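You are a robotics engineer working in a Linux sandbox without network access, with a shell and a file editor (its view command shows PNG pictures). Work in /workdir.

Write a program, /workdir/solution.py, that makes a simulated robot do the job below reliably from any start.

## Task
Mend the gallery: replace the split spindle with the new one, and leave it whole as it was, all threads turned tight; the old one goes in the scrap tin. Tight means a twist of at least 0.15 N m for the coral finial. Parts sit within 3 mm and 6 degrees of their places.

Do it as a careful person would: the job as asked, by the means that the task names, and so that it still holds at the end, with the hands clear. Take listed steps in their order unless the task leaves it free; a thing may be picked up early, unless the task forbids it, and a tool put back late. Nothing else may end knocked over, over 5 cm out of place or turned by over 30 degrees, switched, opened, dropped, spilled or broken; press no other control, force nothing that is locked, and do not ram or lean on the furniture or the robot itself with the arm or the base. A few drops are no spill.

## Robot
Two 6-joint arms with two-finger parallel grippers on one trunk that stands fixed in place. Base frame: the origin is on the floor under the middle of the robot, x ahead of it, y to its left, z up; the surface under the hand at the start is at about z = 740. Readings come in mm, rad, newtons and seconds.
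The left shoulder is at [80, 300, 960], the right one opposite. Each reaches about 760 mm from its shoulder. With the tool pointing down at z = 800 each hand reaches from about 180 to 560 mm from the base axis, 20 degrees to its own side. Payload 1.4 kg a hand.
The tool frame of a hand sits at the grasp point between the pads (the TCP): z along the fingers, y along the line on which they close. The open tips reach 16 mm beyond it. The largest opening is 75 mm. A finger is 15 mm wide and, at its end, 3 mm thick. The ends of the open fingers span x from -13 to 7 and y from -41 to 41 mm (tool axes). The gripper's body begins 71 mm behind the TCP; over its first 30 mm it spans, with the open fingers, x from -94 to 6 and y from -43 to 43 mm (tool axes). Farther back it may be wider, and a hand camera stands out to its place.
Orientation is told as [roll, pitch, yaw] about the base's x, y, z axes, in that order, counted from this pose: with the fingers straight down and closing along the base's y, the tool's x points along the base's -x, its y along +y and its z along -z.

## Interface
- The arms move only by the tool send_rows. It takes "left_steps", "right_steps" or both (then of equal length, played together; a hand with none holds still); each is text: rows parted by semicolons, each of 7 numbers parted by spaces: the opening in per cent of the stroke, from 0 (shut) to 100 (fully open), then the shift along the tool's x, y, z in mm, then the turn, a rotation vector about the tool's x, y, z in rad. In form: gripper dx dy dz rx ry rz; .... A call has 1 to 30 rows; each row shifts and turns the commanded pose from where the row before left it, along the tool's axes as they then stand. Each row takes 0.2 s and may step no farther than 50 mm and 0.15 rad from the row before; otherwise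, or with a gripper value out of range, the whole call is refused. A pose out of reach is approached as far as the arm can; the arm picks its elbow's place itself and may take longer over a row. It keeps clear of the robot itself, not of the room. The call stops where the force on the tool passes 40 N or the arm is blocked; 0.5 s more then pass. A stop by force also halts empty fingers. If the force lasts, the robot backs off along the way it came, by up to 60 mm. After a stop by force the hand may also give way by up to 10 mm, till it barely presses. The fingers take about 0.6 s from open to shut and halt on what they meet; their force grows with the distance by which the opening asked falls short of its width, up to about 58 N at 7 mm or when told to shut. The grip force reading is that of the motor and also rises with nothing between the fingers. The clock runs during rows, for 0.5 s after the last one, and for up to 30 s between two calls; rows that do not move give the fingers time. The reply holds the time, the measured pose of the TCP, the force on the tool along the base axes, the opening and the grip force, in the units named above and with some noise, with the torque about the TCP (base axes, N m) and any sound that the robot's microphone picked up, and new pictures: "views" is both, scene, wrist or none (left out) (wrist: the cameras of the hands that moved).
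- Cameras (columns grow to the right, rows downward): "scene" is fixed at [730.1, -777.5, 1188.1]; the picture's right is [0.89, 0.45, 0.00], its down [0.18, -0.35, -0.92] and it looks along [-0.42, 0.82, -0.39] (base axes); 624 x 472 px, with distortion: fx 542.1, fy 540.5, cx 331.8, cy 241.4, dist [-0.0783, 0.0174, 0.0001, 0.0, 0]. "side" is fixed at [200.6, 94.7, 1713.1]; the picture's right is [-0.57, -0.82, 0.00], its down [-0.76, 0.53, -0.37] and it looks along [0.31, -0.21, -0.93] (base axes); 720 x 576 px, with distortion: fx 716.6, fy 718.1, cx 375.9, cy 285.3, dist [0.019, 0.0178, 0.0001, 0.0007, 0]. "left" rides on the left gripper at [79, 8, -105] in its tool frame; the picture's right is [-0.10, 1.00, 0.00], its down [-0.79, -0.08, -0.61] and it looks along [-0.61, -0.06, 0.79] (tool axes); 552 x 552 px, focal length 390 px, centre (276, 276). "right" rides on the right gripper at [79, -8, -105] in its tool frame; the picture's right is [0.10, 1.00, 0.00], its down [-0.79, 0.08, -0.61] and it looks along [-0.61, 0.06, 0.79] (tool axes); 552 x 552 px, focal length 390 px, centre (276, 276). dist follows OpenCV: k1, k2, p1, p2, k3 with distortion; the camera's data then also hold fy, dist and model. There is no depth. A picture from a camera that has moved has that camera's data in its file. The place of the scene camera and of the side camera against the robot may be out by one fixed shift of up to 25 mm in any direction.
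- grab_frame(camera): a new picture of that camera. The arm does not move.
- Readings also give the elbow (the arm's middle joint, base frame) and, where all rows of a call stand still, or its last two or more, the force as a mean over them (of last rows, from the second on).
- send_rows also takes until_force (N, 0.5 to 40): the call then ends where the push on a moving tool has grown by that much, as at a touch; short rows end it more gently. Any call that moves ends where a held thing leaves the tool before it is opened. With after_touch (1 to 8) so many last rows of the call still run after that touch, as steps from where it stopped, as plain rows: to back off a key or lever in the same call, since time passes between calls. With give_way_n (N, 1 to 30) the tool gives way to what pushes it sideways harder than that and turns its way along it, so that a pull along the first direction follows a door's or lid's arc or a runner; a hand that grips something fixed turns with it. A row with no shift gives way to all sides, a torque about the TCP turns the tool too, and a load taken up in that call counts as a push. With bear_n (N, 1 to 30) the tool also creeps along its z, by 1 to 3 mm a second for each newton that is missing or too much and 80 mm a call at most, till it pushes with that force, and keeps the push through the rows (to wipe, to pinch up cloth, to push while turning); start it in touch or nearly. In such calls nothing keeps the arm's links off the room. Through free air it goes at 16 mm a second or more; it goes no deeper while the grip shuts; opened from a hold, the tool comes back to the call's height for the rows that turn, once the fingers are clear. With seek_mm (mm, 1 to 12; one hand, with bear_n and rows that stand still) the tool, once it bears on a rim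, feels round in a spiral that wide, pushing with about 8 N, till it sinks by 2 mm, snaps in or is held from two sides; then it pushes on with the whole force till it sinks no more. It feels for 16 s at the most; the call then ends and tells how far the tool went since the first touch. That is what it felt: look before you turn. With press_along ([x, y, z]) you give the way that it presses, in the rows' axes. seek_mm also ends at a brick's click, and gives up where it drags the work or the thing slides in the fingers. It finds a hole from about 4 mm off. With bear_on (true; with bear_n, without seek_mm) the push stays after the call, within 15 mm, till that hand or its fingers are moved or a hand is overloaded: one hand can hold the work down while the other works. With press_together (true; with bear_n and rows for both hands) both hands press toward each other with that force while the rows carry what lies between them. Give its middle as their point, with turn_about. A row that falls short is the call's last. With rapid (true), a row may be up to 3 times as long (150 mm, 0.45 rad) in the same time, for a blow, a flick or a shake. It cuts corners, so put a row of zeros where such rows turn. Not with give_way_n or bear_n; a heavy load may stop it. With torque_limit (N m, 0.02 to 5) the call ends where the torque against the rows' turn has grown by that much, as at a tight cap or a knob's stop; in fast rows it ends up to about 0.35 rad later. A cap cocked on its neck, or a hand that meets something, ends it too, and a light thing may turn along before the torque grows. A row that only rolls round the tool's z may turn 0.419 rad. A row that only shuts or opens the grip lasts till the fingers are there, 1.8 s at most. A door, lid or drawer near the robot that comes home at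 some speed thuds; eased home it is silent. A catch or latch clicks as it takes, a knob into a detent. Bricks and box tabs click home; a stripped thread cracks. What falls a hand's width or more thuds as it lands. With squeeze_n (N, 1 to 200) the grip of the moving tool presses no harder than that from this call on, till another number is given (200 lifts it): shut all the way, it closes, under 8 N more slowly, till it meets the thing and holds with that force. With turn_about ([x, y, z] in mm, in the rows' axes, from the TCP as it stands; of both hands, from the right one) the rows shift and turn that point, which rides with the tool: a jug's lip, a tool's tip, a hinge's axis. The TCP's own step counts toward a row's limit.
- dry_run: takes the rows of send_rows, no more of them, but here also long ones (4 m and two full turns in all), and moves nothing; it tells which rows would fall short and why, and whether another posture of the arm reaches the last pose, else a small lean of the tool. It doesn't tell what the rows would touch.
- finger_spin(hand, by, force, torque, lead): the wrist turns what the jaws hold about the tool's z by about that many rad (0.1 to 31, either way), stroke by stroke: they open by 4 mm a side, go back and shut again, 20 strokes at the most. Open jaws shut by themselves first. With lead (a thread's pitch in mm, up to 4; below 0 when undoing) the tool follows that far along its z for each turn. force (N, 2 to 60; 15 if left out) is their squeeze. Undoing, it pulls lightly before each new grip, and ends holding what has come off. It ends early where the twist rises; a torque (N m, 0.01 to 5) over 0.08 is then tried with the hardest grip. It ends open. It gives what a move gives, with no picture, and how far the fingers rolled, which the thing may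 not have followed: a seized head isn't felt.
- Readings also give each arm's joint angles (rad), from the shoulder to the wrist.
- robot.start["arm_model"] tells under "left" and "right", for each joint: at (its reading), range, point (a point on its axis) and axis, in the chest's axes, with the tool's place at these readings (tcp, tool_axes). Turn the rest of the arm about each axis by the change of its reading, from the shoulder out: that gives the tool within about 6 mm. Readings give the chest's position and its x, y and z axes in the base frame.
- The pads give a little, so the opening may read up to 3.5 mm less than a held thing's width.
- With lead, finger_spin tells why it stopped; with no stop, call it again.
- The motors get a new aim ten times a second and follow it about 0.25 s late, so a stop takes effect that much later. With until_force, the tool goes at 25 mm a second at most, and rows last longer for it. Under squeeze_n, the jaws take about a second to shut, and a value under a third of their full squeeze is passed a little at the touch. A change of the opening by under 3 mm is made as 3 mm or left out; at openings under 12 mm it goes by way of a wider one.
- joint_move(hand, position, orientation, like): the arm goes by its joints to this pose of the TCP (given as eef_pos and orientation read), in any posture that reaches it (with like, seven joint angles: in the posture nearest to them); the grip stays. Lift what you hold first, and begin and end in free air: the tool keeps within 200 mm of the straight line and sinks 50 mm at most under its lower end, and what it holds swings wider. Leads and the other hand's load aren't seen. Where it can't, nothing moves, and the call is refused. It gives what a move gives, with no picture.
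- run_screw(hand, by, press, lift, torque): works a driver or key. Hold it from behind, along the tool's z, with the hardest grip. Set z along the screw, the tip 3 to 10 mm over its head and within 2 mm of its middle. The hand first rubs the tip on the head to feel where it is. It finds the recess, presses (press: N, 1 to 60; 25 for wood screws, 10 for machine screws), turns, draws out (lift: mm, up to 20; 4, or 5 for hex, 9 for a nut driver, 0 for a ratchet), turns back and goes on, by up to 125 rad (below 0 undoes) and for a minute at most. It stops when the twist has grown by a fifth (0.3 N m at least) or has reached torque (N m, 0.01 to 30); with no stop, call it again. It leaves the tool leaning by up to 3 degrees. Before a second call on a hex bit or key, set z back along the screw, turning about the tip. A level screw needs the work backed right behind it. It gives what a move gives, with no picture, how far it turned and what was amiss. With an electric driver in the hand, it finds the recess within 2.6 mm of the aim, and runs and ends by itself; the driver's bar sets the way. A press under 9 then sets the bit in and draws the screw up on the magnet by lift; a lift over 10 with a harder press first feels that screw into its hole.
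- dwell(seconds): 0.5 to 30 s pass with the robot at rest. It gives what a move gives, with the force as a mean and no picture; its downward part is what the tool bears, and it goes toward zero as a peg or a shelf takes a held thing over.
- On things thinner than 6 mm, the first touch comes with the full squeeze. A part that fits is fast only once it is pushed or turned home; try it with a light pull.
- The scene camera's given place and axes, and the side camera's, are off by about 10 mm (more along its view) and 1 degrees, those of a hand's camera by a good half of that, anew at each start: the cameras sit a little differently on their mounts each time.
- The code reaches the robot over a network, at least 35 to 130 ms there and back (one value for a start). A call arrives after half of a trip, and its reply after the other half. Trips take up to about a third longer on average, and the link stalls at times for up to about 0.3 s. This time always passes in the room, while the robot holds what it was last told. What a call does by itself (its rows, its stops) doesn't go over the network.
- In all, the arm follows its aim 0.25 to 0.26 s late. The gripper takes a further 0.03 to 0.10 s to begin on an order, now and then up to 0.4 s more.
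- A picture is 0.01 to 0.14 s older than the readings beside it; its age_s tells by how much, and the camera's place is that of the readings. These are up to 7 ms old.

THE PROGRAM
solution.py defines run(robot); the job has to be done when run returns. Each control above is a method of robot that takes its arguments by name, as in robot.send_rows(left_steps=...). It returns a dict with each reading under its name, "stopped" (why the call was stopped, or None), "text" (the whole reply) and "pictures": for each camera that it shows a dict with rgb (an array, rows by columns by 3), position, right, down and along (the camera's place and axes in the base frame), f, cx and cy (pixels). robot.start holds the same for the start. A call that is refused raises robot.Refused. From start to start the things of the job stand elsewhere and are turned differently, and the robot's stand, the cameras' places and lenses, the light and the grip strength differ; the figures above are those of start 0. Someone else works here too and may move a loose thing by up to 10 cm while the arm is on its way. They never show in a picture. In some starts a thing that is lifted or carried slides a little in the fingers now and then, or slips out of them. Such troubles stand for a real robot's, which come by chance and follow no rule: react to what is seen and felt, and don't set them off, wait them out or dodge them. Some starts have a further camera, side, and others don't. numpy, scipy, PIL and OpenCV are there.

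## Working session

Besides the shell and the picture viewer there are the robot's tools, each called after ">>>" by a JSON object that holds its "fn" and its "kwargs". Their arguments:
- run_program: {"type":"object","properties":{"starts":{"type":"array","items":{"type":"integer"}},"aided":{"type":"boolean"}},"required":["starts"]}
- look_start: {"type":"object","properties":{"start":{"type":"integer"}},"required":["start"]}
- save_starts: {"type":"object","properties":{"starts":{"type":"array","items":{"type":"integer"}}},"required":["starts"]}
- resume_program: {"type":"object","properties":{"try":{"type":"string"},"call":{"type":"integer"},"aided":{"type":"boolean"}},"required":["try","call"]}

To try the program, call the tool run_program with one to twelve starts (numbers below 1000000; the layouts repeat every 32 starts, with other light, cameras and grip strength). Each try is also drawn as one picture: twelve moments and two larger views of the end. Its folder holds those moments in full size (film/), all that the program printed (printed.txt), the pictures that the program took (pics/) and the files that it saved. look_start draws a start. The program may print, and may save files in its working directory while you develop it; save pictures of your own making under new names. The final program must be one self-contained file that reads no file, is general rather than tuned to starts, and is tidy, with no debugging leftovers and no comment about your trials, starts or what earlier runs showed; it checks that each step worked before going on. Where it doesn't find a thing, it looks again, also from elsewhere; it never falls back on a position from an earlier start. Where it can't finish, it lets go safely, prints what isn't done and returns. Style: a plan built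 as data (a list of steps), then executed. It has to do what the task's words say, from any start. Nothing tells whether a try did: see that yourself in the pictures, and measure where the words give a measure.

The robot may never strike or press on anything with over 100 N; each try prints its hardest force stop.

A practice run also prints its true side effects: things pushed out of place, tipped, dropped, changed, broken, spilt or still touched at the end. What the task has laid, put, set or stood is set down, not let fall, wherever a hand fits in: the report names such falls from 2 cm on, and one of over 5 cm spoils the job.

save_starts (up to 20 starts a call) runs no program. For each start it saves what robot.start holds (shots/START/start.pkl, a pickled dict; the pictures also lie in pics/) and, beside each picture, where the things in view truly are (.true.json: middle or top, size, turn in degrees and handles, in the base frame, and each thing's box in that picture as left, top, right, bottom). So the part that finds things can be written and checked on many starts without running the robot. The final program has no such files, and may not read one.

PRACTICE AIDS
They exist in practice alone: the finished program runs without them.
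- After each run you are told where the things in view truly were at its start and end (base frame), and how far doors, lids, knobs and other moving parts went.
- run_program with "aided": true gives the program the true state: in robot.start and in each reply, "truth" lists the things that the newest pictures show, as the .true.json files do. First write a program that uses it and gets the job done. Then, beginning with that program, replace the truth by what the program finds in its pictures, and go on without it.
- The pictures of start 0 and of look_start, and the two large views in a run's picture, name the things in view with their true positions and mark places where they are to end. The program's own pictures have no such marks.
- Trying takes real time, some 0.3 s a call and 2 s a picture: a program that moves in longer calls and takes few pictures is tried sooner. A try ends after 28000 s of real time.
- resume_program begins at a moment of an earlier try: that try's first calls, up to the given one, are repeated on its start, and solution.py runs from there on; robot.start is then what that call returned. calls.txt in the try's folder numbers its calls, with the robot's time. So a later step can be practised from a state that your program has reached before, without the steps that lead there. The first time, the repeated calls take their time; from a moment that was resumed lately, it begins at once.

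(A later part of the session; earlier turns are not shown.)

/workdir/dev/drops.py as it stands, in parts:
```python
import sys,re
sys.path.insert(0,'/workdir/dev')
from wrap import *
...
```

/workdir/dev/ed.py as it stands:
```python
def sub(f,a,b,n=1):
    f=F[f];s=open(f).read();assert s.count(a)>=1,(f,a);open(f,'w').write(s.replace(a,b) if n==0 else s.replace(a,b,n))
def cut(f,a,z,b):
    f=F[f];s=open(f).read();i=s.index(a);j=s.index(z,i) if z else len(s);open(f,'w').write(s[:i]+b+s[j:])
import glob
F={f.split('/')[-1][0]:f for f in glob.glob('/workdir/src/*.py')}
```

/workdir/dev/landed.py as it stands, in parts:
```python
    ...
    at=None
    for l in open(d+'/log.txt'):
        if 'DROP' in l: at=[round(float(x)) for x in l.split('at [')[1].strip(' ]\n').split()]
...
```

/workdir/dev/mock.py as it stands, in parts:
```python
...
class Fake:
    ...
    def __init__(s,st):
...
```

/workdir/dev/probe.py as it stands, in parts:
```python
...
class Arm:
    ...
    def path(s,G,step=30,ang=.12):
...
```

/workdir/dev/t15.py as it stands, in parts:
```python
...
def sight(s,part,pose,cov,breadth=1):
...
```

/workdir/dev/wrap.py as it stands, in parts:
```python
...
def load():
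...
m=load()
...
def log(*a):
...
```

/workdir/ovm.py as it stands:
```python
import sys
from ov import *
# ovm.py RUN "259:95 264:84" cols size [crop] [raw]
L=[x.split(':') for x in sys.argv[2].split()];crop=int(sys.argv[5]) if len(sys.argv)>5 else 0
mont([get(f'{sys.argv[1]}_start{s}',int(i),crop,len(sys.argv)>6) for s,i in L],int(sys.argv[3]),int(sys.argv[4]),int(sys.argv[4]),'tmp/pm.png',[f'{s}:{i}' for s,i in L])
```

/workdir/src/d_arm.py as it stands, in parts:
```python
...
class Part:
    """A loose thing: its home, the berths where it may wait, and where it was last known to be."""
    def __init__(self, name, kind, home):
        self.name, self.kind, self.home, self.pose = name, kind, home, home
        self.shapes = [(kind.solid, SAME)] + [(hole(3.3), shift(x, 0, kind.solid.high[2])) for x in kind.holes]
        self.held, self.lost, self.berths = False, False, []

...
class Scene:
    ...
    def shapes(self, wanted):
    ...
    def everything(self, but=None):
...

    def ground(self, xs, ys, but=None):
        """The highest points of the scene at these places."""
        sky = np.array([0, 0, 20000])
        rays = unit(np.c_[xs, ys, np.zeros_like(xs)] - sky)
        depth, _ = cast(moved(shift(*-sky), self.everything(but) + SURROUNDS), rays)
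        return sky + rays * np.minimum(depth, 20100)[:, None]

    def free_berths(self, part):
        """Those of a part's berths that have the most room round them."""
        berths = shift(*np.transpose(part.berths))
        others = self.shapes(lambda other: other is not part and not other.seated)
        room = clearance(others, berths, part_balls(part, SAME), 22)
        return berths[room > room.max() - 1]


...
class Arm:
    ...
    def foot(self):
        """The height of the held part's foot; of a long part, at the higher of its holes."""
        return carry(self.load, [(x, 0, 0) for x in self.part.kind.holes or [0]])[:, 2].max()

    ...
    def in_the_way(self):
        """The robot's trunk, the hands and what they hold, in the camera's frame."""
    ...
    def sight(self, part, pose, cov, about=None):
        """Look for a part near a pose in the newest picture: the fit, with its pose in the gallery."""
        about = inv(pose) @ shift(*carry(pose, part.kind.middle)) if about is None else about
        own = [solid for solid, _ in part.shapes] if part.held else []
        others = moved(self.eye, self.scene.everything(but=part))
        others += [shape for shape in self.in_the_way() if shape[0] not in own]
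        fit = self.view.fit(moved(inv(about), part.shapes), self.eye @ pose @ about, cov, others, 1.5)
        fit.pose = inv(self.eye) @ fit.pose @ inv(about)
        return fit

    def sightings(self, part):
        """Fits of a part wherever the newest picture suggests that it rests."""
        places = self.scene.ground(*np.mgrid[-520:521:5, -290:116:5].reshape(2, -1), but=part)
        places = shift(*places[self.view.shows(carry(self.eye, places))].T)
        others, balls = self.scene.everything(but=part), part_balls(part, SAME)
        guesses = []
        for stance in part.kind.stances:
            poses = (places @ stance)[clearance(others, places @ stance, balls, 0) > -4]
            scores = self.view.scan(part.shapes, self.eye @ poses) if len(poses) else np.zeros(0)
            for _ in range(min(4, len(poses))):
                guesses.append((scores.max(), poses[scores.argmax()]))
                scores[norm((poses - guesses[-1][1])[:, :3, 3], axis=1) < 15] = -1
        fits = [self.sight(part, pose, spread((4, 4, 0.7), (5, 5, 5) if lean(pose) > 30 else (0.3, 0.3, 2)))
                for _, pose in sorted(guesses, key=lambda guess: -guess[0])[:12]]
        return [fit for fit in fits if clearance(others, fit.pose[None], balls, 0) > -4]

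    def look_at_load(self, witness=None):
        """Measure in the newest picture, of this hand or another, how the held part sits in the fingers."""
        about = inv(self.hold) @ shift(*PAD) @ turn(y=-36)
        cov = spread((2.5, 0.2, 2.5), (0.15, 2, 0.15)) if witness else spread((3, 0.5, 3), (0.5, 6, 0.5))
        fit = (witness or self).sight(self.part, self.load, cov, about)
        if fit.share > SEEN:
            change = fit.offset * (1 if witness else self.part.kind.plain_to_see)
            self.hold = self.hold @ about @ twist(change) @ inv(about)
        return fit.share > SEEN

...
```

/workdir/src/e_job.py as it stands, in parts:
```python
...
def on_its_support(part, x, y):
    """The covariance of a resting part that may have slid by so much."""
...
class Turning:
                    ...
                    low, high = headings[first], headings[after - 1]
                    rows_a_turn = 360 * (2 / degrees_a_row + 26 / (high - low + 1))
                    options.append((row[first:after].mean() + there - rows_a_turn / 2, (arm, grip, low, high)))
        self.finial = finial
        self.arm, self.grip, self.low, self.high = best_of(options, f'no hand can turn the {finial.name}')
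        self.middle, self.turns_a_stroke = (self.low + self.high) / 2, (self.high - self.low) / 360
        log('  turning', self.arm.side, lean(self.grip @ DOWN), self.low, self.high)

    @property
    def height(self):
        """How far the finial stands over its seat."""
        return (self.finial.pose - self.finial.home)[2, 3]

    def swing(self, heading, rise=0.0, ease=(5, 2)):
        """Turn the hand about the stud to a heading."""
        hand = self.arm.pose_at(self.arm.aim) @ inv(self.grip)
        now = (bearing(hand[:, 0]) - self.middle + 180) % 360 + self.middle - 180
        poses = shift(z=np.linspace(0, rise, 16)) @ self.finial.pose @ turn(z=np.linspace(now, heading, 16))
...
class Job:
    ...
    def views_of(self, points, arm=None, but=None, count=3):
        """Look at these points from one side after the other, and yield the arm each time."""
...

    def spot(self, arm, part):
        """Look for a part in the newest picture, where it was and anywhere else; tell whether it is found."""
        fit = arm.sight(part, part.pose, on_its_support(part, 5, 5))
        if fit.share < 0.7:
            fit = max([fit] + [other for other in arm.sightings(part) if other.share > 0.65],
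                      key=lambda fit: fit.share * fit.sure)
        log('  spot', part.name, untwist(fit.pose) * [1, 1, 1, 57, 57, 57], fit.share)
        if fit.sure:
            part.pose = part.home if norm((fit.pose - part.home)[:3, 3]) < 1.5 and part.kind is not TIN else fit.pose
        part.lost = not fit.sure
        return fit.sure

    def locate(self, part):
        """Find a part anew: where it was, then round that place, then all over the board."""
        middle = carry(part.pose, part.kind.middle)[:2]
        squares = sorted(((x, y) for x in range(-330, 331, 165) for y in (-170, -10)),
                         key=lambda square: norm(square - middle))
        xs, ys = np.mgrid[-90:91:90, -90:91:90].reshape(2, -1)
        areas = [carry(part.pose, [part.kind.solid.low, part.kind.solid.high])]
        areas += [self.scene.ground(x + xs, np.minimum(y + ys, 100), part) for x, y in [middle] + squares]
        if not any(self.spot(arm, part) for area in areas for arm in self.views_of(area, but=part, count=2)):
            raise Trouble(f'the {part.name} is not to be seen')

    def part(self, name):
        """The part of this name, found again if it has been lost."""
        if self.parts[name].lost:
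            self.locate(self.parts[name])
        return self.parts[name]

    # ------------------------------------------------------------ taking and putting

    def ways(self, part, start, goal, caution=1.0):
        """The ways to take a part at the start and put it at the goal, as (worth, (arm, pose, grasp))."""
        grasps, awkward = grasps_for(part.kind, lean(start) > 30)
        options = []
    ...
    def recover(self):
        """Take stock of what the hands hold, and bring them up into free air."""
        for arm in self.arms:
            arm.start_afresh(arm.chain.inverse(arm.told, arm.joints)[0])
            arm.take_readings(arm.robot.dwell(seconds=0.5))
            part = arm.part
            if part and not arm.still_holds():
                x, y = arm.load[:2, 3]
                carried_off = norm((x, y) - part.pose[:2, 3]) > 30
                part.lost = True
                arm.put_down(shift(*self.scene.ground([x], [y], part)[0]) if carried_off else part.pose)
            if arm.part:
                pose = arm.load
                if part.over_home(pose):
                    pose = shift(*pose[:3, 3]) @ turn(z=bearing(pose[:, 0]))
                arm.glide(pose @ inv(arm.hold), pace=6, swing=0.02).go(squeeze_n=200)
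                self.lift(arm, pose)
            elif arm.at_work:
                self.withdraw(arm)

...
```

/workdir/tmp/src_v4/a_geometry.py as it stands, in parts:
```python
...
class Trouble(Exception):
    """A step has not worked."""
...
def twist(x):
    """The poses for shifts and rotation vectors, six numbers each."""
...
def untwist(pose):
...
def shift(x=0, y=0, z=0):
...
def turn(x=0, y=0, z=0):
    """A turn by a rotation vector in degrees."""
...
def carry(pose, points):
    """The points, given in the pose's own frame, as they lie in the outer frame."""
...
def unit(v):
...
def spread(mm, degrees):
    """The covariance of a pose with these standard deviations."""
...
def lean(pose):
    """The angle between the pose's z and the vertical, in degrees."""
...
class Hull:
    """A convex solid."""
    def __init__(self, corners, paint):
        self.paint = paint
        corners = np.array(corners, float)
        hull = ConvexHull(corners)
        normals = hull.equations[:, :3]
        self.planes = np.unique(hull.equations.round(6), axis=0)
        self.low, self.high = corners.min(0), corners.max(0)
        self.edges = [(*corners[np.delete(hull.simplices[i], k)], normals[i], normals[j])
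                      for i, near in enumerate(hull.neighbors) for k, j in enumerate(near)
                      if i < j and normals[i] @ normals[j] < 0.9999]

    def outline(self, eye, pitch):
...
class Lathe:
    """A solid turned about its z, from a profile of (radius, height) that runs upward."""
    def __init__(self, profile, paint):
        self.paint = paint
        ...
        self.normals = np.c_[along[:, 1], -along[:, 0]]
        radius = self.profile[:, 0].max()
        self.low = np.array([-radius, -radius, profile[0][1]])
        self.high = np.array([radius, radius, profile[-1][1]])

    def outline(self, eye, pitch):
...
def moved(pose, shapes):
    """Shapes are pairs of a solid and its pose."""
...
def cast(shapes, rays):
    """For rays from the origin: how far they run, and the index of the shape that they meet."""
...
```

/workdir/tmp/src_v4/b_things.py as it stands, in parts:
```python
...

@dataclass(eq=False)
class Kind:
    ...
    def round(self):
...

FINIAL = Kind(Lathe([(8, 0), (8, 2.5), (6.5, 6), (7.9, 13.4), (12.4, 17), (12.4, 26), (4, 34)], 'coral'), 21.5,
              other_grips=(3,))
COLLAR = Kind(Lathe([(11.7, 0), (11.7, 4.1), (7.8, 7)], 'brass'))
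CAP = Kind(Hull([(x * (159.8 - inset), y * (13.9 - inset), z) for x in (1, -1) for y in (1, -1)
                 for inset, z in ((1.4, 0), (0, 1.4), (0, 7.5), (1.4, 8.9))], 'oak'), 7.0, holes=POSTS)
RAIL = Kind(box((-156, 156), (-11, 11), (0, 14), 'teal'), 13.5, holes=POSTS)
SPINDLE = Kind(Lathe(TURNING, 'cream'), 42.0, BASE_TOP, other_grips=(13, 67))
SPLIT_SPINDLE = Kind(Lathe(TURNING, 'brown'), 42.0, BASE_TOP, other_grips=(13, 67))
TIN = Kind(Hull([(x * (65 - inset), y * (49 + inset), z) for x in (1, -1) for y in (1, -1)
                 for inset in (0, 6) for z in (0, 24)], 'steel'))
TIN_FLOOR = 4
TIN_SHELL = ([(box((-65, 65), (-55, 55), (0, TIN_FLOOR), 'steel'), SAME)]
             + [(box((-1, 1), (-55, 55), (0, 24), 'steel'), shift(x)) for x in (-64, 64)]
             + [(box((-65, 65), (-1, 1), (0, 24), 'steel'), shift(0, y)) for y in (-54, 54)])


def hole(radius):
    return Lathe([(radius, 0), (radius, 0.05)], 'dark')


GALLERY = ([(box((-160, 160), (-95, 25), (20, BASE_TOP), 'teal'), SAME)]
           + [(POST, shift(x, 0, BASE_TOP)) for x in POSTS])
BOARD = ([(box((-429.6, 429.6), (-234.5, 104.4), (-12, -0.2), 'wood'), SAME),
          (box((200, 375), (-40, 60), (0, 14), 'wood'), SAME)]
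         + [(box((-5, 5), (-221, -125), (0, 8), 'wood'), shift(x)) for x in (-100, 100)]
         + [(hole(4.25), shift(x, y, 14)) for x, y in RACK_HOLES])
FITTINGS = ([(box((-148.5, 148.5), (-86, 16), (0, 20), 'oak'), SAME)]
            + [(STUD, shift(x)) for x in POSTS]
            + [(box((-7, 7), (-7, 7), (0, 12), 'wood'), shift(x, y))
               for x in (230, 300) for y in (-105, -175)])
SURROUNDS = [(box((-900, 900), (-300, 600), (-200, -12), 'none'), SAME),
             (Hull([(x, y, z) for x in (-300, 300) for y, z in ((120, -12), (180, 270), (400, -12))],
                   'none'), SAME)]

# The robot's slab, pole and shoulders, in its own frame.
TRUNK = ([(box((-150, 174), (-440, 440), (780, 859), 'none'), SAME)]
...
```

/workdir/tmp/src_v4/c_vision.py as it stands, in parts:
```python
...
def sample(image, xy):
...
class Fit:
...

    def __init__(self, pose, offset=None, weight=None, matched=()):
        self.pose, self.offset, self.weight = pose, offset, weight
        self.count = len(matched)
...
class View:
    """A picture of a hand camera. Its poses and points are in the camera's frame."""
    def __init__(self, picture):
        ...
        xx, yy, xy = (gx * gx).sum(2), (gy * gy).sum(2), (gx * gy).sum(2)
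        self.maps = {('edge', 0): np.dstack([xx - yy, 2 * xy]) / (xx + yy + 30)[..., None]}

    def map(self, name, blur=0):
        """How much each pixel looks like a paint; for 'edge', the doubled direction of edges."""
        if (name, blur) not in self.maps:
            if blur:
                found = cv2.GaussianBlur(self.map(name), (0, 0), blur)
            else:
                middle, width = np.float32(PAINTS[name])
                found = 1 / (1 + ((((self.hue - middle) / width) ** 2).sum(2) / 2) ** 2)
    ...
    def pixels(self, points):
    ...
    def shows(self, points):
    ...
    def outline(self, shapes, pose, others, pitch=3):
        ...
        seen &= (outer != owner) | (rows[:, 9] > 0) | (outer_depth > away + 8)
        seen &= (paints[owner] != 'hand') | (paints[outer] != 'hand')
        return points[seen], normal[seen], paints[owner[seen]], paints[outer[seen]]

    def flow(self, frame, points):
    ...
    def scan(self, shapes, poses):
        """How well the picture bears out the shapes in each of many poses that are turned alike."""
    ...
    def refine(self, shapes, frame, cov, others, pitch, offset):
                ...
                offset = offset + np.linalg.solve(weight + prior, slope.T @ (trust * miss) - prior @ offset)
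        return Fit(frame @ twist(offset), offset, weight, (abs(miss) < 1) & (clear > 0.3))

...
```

View /workdir/tmp/pm.png

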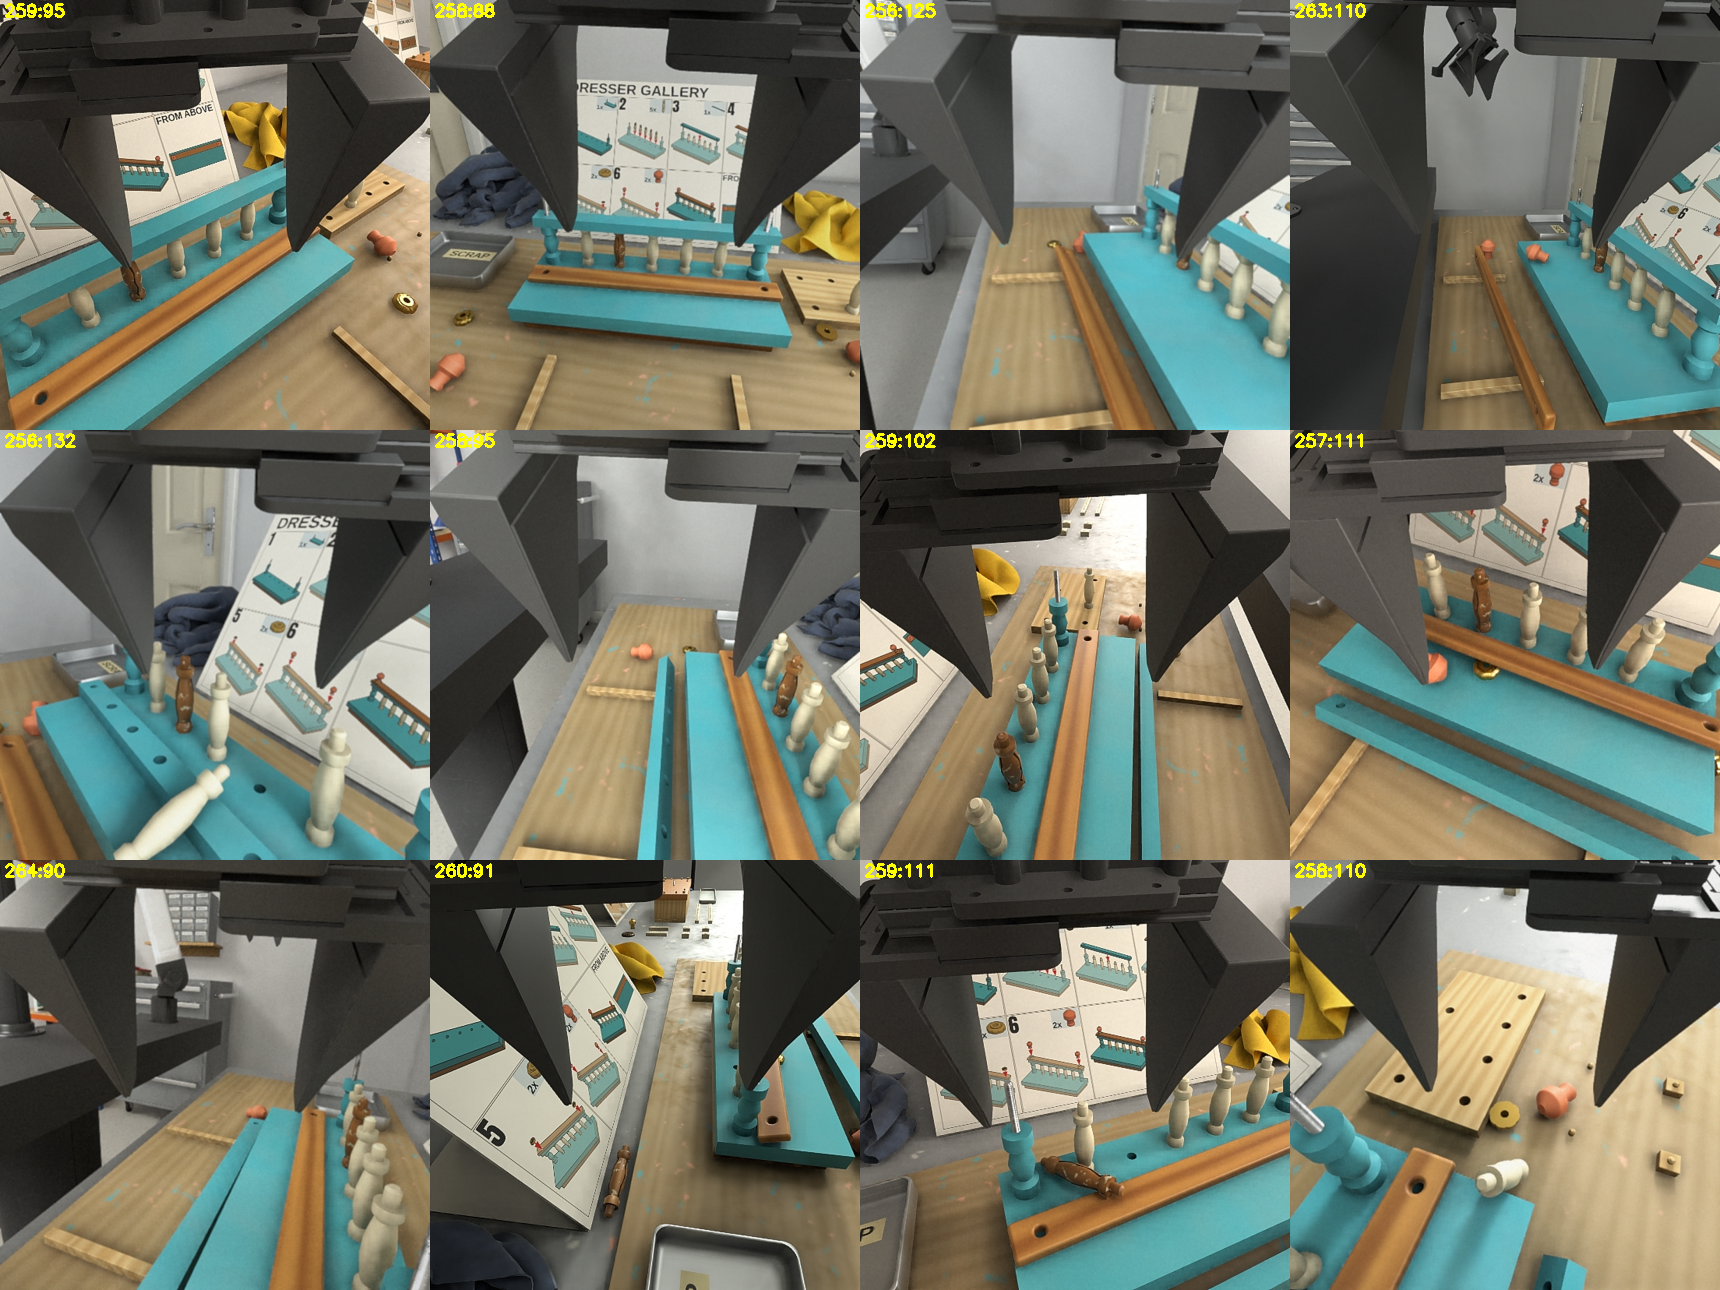

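```bash
cd /workdir
cat > tmp/e2.py <<'E'
from ed import *
# things
cut('b',"@dataclass(eq=False)","    @property\n    def round",'''def hole(radius):
    return Lathe([(radius, -0.05), (radius, 0.05)], 'dark')


def holes(radius, xs, zs):
    return [(hole(radius), shift(x, 0, z)) for x in xs for z in zs]


@dataclass(eq=False)
class Kind:
    solid: object
    grip_height: float = 0.0    # of the pads over the part's foot; 0: pinched with the very tips
    entry: float = STUD_TOP     # the height at which the foot meets the stud or the socket
    holes: tuple = ()
    leans: tuple = (0,)         # at which it can come to rest
    other_grips: tuple = ()     # heights at which it can also be gripped when it has fallen
    either_way_up: bool = False

''')
cut('b',"    @property\n    def stances","    @property\n    def plain_to_see",'''    def resting(self, turned):
        """The pose in which it rests over the origin when it is turned so."""
        return shift(z=-carry(turned, self.solid.corners - self.middle)[:, 2].min()) @ turned @ shift(*-self.middle)

    @property
    def stances(self):
        """The ways to rest on a level surface."""
        if not self.round:
            return [self.resting(turn(z=heading) @ turn(x=roll)) for roll in self.leans for heading in range(-45, 46, 3)]
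        return [self.resting(turn(z=heading) @ turn(y=pitch))
                for pitch in self.leans for heading in range(0, 360, 12 if pitch % 180 else 360)]

''')
cut('b',"FINIAL = Kind(","TIN = Kind(",'''FINIAL = Kind(Lathe([(8, 0), (8, 2.5), (6.5, 6), (7.9, 13.4), (12.4, 17), (12.4, 26), (4, 34)], 'coral'), 21.5,
              holes=holes(3, [0], [0]), leans=(0, 80, 137, 180), other_grips=(3,))
COLLAR = Kind(Lathe([(11.7, 0), (11.7, 4.1), (7.8, 7)], 'brass'), holes=holes(3.3, [0], (0, 7)), leans=(0, 90, 180))
CAP = Kind(Hull([(x * (159.8 - inset), y * (13.9 - inset), z) for x in (1, -1) for y in (1, -1)
                 for inset, z in ((1.4, 0), (0, 1.4), (0, 7.5), (1.4, 8.9))], 'oak'), 7.0,
           holes=holes(3.3, POSTS, (0, 8.9)), leans=(0, -20, 20, 90), either_way_up=True)
RAIL = Kind(box((-156, 156), (-11, 11), (0, 14), 'teal'), 13.5,
            holes=holes(3.3, POSTS, (0, 14)) + holes(4.25, SOCKETS, [0]), leans=(0, -30, 90, 60, 180, 150, 270, 240))
SPINDLE, SPLIT_SPINDLE = (Kind(Lathe(TURNING, paint), 42.0, BASE_TOP, leans=(0, 40, 90), other_grips=(13, 67),
                               either_way_up=True) for paint in ('cream', 'brown'))
''')
sub('b','''def hole(radius):
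    return Lathe([(radius, 0), (radius, 0.05)], 'dark')


GALLERY''','GALLERY')
sub('b',"for y in (-54, 54)])\n\n\nGALLERY","for y in (-54, 54)])\n\nGALLERY")
sub('a',"        corners = np.array(corners, float)\n","        self.corners = corners = np.array(corners, float)\n")
sub('a',"        radius = self.profile[:, 0].max()\n","        self.corners = carry(turn(z=np.arange(0, 360, 15)), np.insert(self.profile, 1, 0, axis=1)).reshape(-1, 3)\n        radius = self.profile[:, 0].max()\n")
sub('d',"[(kind.solid, SAME)] + [(hole(3.3), shift(x, 0, kind.solid.high[2])) for x in kind.holes]","[(kind.solid, SAME), *kind.holes]")
sub('d',"for x in self.part.kind.holes or [0]]","for x in ([0] if self.part.kind.round else POSTS)]")
# vision
sub('c','''/ (xx + yy + 30)[..., None]}
''','''/ (xx + yy + 30)[..., None]}
        self.unexplained = np.ones(self.rgb.shape[:2], np.float32)

    def discount(self, shapes, others):
        """From now on, disregard the edges that these shapes account for."""
        for xy in self.pixels(self.outline(shapes, SAME, others, 1)[0]).round().astype(int):
            cv2.circle(self.unexplained, xy.tolist(), 2, 0, -1)
        self.maps = {('edge', 0): self.map('edge') * self.unexplained[..., None]}
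''')
sub('c','''(paints[outer] != 'hand')
''','''(paints[outer] != 'hand')
        seen &= self.unexplained[tuple(xy.round().astype(int).T[::-1])] > 0
''')
sub('c',"        return Fit(frame @ twist(offset), offset, weight, (abs(miss) < 1) & (clear > 0.3))",
"""        close = abs(miss) < np.maximum(1, 0.45 * self.focal / carry(frame, placed)[:, 2])
        return Fit(frame @ twist(offset), offset, weight, close & (clear > 0.3))""")
sub('d','''        fit.pose = inv(self.eye) @ fit.pose @ inv(about)
''','''        fit.pose, fit.cov = inv(self.eye) @ fit.pose @ inv(about), inv(inv(cov) + fit.weight / 20)
''')
sub('c',"def __init__(self, pose, offset=None, weight=None, matched=()):","def __init__(self, pose, offset=None, weight=0, matched=()):")
cut('d',"    def ground(","    def free_berths",'''    def ground(self, xs, ys):
        """The points of the level surfaces on which things come to rest, at these places."""
        sky = np.array([0, 0, 20000])
        rays = unit(np.c_[xs, ys, np.zeros_like(xs)] - sky)
        level = self.shapes(lambda part: not (part.seated or part.lost or part.kind.round))
        depth, _ = cast(moved(shift(*-sky), GALLERY[:1] + BOARD + SURROUNDS[:1] + level), rays)
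        return sky + rays * np.minimum(depth, 20012)[:, None]

''')
cut('d',"    def sightings(","    def look_at_load",'''    def sightings(self, part):
        """Fits of a part wherever the newest picture suggests that it rests."""
        known, view = moved(self.eye, self.scene.everything(but=part)), self.view
        view.discount(known, self.in_the_way())
        places = np.vstack([self.scene.ground(*np.mgrid[-520:521:5, -290:131:5].reshape(2, -1)),
                            [(x, y, max(part.home[2, 3], 114)) for x in range(-160, 161, 5) for y in range(-15, 16, 5)]])
        seen = carry(self.eye, places + (0, 0, 10))
        shown = view.shows(seen) & (norm(seen, axis=1) < 520)
        shown[shown] = cast(known + self.in_the_way(), unit(seen[shown]))[0] > norm(seen[shown], axis=1) - 30
        places, guesses = places[shown], []
        for stance in part.kind.stances if len(places) else []:
            scores = view.scan(part.shapes, self.eye @ shift(*places.T) @ stance)
            for _ in range(4):
                guesses.append((scores.max(), shift(*places[scores.argmax()]) @ stance))
                scores[norm(places - places[scores.argmax()], axis=1) < 15] = -1
        guesses.sort(key=lambda guess: -guess[0])
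        cov = spread(4, 8) if part.kind.round else spread((8, 4, 4), (10, 1.5, 1.5))
        return [self.sight(part, pose, cov) for _, pose in guesses[:24]]

''')
cut('e',"    def spot(","    def part(",'''    def spot(self, arm, part):
        """Look for a part in the newest picture, where it was and anywhere else; tell whether it is found."""
        fit = arm.sight(part, part.pose, on_its_support(part, 5, 5))
        if part.lost or fit.share < 0.7:
            part.lost = True
            fit = self.examine(arm, part, [fit] + arm.sightings(part))
        if fit and fit.sure:
            log('  spot', part.name, untwist(fit.pose) * [1, 1, 1, 57, 57, 57], fit.share)
            part.pose, part.lost = fit.pose, False
        return not part.lost

    def examine(self, arm, part, fits):
        """Follow up sightings from two more sides, and tell the one that bears out best, if any."""
        fits = sorted((fit for fit in fits if fit.sure), key=lambda fit: -fit.share)[:8]
        if not fits:
            return None
        shares = np.array([fit.share for fit in fits]) / 3
        for arm in self.views_of(carry(fits[0].pose, part.kind.solid.corners[::5]), arm, part, 2):
            fits = [arm.sight(part, fit.pose, fit.cov + spread(0.8, 0.3)) for fit in fits]
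            shares += np.array([fit.share for fit in fits]) / 3
        return fits[shares.argmax()] if shares.max() > 0.6 else None

    def locate(self, part):
        """Find a part anew: where it was, then round that place, then all over the board."""
        middle = carry(part.pose, part.kind.middle)[:2]
        squares = sorted(((x, y) for x in range(-330, 331, 165) for y in (-170, -10)),
                         key=lambda square: norm(square - middle))
        xs, ys = np.mgrid[-90:91:90, -90:91:90].reshape(2, -1)
        areas = [] if part.lost else [carry(part.pose, [part.kind.solid.low, part.kind.solid.high])]
        areas += [self.scene.ground(x + xs, np.minimum(y + ys, 100)) for x, y in [middle] + squares]
        if not any(self.spot(arm, part) for area in areas for arm in self.views_of(area, but=part, count=2)):
            raise Trouble(f'the {part.name} is not to be seen')

''')
sub('e',"self.scene.ground([x], [y], part)","self.scene.ground([x], [y])")
E
cd dev; PYTHONPATH=. python3 ../tmp/e2.py; cd ..
cat > dev/snaps.py <<'E'
from mock import *
import re
KIND=lambda n:next(k for s,k in (('finial',m.FINIAL),('collar',m.COLLAR),('cap',m.CAP),('rail',m.RAIL),('split',m.SPLIT_SPINDLE),('spindle',m.SPINDLE),('tin',m.TIN)) if s in n)
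def load_snap(f,view=True):
    job,x=pickle.load(open(f,'rb'))
    for n,p in job.parts.items():
        q=m.Part(n,KIND(n),p.home);q.pose,q.held,q.lost,q.berths=p.pose,p.held,p.lost,p.berths;job.parts[n]=q
    arm=[a for a in job.arms if a.side==x['side']][0]
    if view: arm.view=m.View(dict(rgb=cv2.imread(f.replace('snap','v').replace('.pkl','.png'))[:,:,::-1].copy(),f=FOC(f,arm.side),cx=276,cy=276,right=(1,0,0),down=(0,1,0),along=(0,0,1),position=(0,0,0)))
    return job,arm,job.parts[x['name']],x
def FOC(f,side):
    import json
    j=json.load(open(sorted(glob.glob(os.path.dirname(f)+f'/pics/*_{side}.json'))[-1]));return j['f']
def cases(run='023'):
    for d in sorted(glob.glob(f'/workdir/runs/{run}_*')):
        for l in open(d+'/log.txt'):
            if 'LANDED' in l:
                n=int(l.split()[-1]);yield d[-3:]+':%d'%n,l.split('LANDED ')[1].split(' (')[0],[f for f in (f'{d}/snap{k:03d}.pkl' for k in range(n-2,n+1)) if os.path.exists(f)]
E
cat > dev/t22.py <<'E'
from snaps import *
want,half=sys.argv[1].split(','),int(sys.argv[2]);R={}
for i,(tag,name,fs) in enumerate(c for c in cases() if any(w in c[1] or w==c[0] for w in want)):
    if half<2 and i%2!=half: continue
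    L=[load_snap(f) for f in fs];T=L[-1][3]['T'];t0=time.process_time();o=''
    for k in (0,1):
        job,arm,part,x=load_snap(fs[k]);fits=arm.sightings(part)
        job.views_of=lambda *a:[l[1] for j,l in enumerate(L) if j!=k]
        for l in L: l[0].parts[name]=part
        b=max(fits,key=lambda f:f.share*f.sure);e=m.norm(m.carry(b.pose,part.kind.middle)-T['centre'])
        o+=f' v{k}: {b.share:.2f} e{e:.0f}'
        f=job.examine(arm,part,fits)
        if f: break
    if f:
        e=m.carry(f.pose,part.kind.middle)-T['centre'];l=m.lean(f.pose);dl=min(abs(l-T['tilt']),abs(180-l-T['tilt']) if part.kind.either_way_up else 999)
        o+=f' => {f.share:.2f} e{e.round(0)} lean {l:.0f}/{T["tilt"]}';ok=m.norm(e)<5 and dl<10;R[tag]=f.pose
    print('ok ' if f and ok else 'BAD',tag,name,o,f'{time.process_time()-t0:.0f}s',flush=True)
pickle.dump(R,open(f'/workdir/tmp/poses_{want[0][:3]}{half}.pkl','wb'))
E
export OMP_NUM_THREADS=1; cat runs/023_start256/pics/$(ls runs/023_start256/pics | grep json | tail -1) | tr -d '\n ' | cut -c1-400; echo; cd dev; for h in 0 1; do python3 t22.py finial,collar,cap,rail,spindle $h > ../tmp/t22_$h.txt 2>&1 & done; wait; cat ../tmp/t22_?.txt | grep -c ^ok;  cat ../tmp/t22_?.txt | grep -v ^ok | tail -60
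```

```text
{"position":[316.7,50.3,970.1],"right":[0.426,0.904,-0.0346],"down":[0.2792,-0.095,0.9555],"along":[0.8606,-0.4167,-0.2929],"f":389.9,"cx":276.0,"cy":276.0,"age_s":0.043}
Still running in the background as job /tmp/bash_jobs.1000/96ed8c86335d (pid 7052).
```

```bash
cd /workdir; sleep 60; cat tmp/t22_?.txt | grep -c ^ok;  cat tmp/t22_?.txt | grep -v ^ok | tail -40; grep ^ok tmp/t22_0.txt | head -8
```

```text
82
BAD 256:125 cap  v0: 0.96 e4 => 0.88 e[ 1.  4. -5.] lean 31/161 24s
BAD 259:64 left finial  v0: 0.35 e971 v1: 0.79 e787 10s
BAD 259:95 cap  v0: 0.99 e59 => 0.91 e[-39.  -1.  -2.] lean 0/180 18s
BAD 262:83 cap  v0: 0.97 e7 => 0.88 e[-4. -3. -3.] lean 18/0 19s
BAD 264:98 split spindle  v0: 0.59 e253 v1: 0.57 e28 17s
BAD 256:132 rail  v0: 0.94 e2 => 0.87 e[ 0. -2.  0.] lean 1/180 44s
BAD 256:148 new spindle  v0: 0.95 e176 => 0.91 e[ 134. -117.   28.] lean 112/134 7s
BAD 257:52 right collar  v0: 0.78 e178 v1: 0.63 e4 6s
BAD 257:119 split spindle  v0: 0.63 e163 v1: 0.55 e157 14s
BAD 258:95 rail  v0: 0.99 e2 => 0.98 e[0. 0. 1.] lean 58/123 72s
BAD 259:102 rail  v0: 0.91 e33 => 0.91 e[-33.  -3.  -1.] lean 96/90 41s
BAD 263:52 right collar  v0: 0.67 e116 => 0.52 e[-1.  1. -2.] lean 102/0 5s
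BAD 264:49 right collar  v0: 0.71 e15 v1: 0.00 e255 7s
ok  256:28 right finial  v0: 0.91 e3 => 0.96 e[-0. -3.  0.] lean 1/0 9s
ok  256:43 right finial  v0: 0.78 e6 => 0.92 e[-1. -1.  0.] lean 180/180 6s
ok  256:60 right collar  v0: 0.87 e11 => 0.99 e[-1. -2.  1.] lean 1/0 4s
ok  256:91 left finial  v0: 0.86 e2 => 0.95 e[-0. -1.  1.] lean 137/137 6s
ok  256:109 left collar  v0: 0.97 e1 => 0.94 e[-0.  0.  1.] lean 2/0 4s
ok  256:141 split spindle  v0: 0.92 e3 => 0.93 e[-0.  0. -2.] lean 90/90 6s
ok  257:29 right finial  v0: 0.94 e3 => 0.95 e[-0. -0.  0.] lean 0/0 7s
ok  257:43 right collar  v0: 0.90 e1 => 0.88 e[ 1. -0.  1.] lean 0/0 4s
```

```bash
cd /workdir; sleep 150; cat tmp/t22_?.txt | grep -c ^ok;  cat tmp/t22_?.txt | grep -v ^ok | grep " 26[49]:\| 279:"; grep "^ok.*\(cap\|rail\)" tmp/t22_?.txt | cut -d' ' -f3- | head -20; python3 ovm.py 023 "264:96 264:97 257:117 257:118 263:50 263:51 264:47 264:48 259:93 259:94 256:130 258:94" 4 430 0 raw
```

```text
103
BAD 264:98 split spindle  v0: 0.59 e253 v1: 0.57 e28 17s
BAD 279:124 split spindle  v0: 0.85 e15 => 0.82 e[-1.  3. -4.] lean 88/90 8s
BAD 264:49 right collar  v0: 0.71 e15 v1: 0.00 e255 7s
BAD 269:104 cap  v0: 0.96 e46 => 0.90 e[ 4. -4.  4.] lean 2/1 22s
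257:97 rail  v0: 0.99 e1 => 0.99 e[0. 0. 1.] lean 1/0 62s
257:111 rail  v0: 0.99 e2 => 1.00 e[ 2. -1.  1.] lean 31/31 63s
258:88 cap  v0: 0.99 e2 => 0.98 e[ 1.  1. -0.] lean 1/0 19s
260:84 rail  v0: 0.96 e17 => 0.99 e[1. 0. 0.] lean 4/4 41s
262:98 rail  v0: 0.99 e3 => 0.81 e[ 1. -2.  1.] lean 90/90 47s
264:84 cap  v0: 0.95 e2 => 0.96 e[ 0. -1.  0.] lean 0/180 21s
269:110 rail  v0: 0.98 e3 => 0.98 e[ 1. -1.  1.] lean 91/90 49s
279:107 cap  v0: 0.97 e6 => 0.91 e[ 1.  1. -1.] lean 20/162 22s
257:91 cap  v0: 0.98 e23 => 0.95 e[ 1.  1. -1.] lean 24/23 18s
257:104 rail  v0: 0.99 e2 => 0.99 e[1. 0. 0.] lean 0/0 64s
258:82 cap  v0: 0.97 e4 => 0.90 e[-1.  1.  0.] lean 2/0 19s
260:77 cap  v0: 0.98 e58 => 0.90 e[ 1.  1. -1.] lean 23/22 17s
262:90 rail  v0: 0.98 e3 => 0.98 e[ 1. -1.  1.] lean 0/0 47s
263:110 cap  v0: 0.98 e18 => 0.94 e[-1. -1. -2.] lean 91/90 20s
264:90 rail  v0: 1.00 e4 => 0.99 e[ 0. -2.  1.] lean 2/2 72s
279:116 rail  v0: 0.96 e2 => 0.97 e[0. 0. 1.] lean 4/4 41s
```

View /workdir/tmp/pm.png

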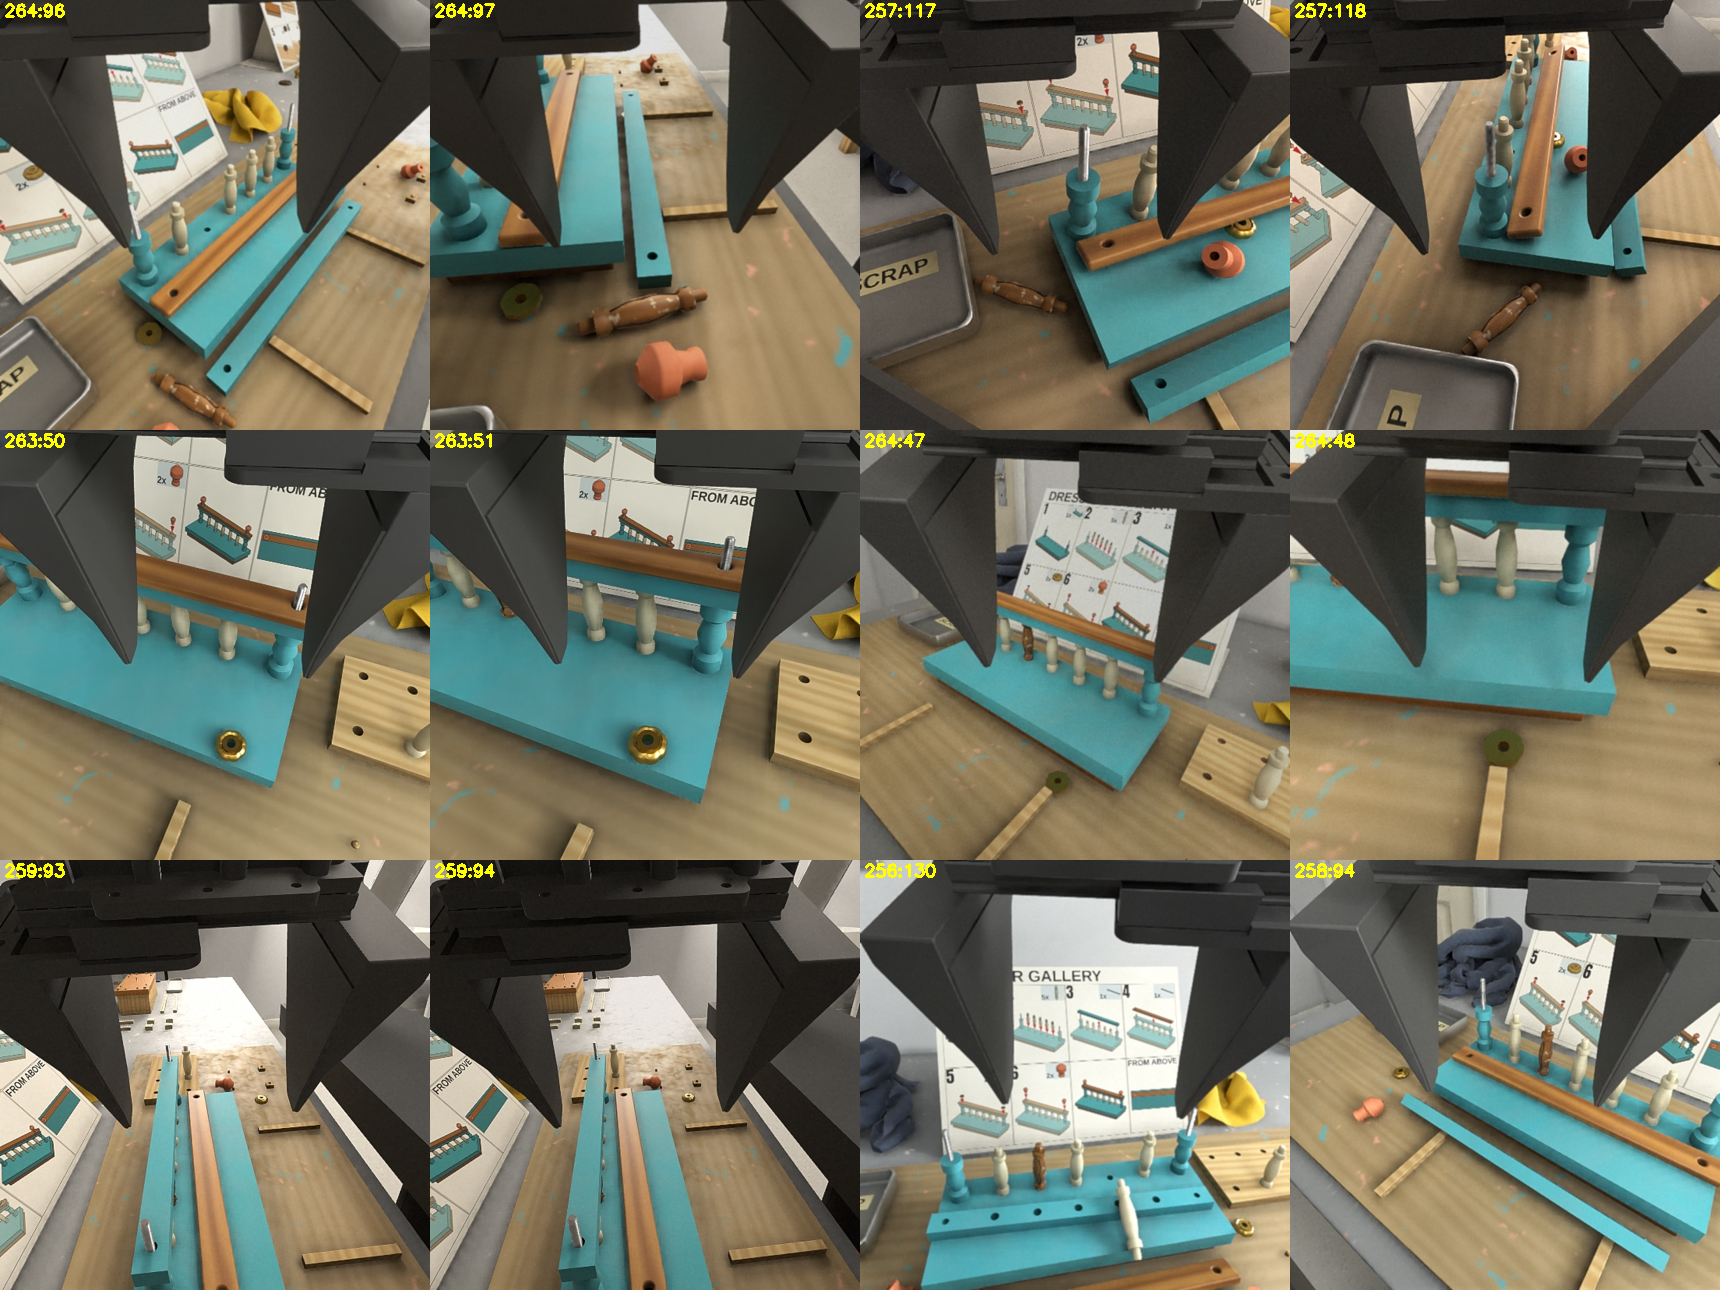

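```bash
cd /workdir; cat > tmp/t.py <<'E'
import sys;sys.path.insert(0,'/workdir/dev')
from snaps import *
import collections
R={**pickle.load(open('tmp/poses_fin0.pkl','rb')),**pickle.load(open('tmp/poses_fin1.pkl','rb'))};H=collections.defaultdict(list)
for tag,name,fs in cases():
    if tag not in R or not any(k in name for k in('spindle','collar')): continue
    job,arm,part,x=load_snap(fs[1]);P=R[tag]
    if m.norm(m.carry(P,part.kind.middle)-x['T']['centre'])>5: continue
    pts=m.carry(P,[(0,0,z) for z in range(12,70,3)] if 'spindle' in name else [(7*np.cos(a),7*np.sin(a),3.5) for a in np.arange(20)])
    xy=arm.view.pixels(m.carry(arm.eye,pts));H[name.replace('left ','').replace('right ','')+('F' if m.lean(P)>150 else '')].append(np.median(m.sample(arm.view.hue,xy),0))
    if P[2,3]<20: H['wood'].append(np.median(m.sample(arm.view.hue,xy.mean(0)+45*np.c_[np.cos(np.arange(20)),np.sin(np.arange(20))]),0))
for k,v in H.items(): print(k,len(v),np.mean(v,0),np.std(v,0))
E
python3 tmp/t.py
```

```text
collar 39 [ 0.23 -0.81] [0.05 0.09]
wood 43 [ 0.11 -0.28] [0.11 0.08]
split spindle 6 [ 0.26 -0.35] [0.09 0.11]
new spindle 8 [ 0.05 -0.16] [0.02 0.05]
collarF 5 [ 0.17 -0.76] [0.07 0.05]
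```

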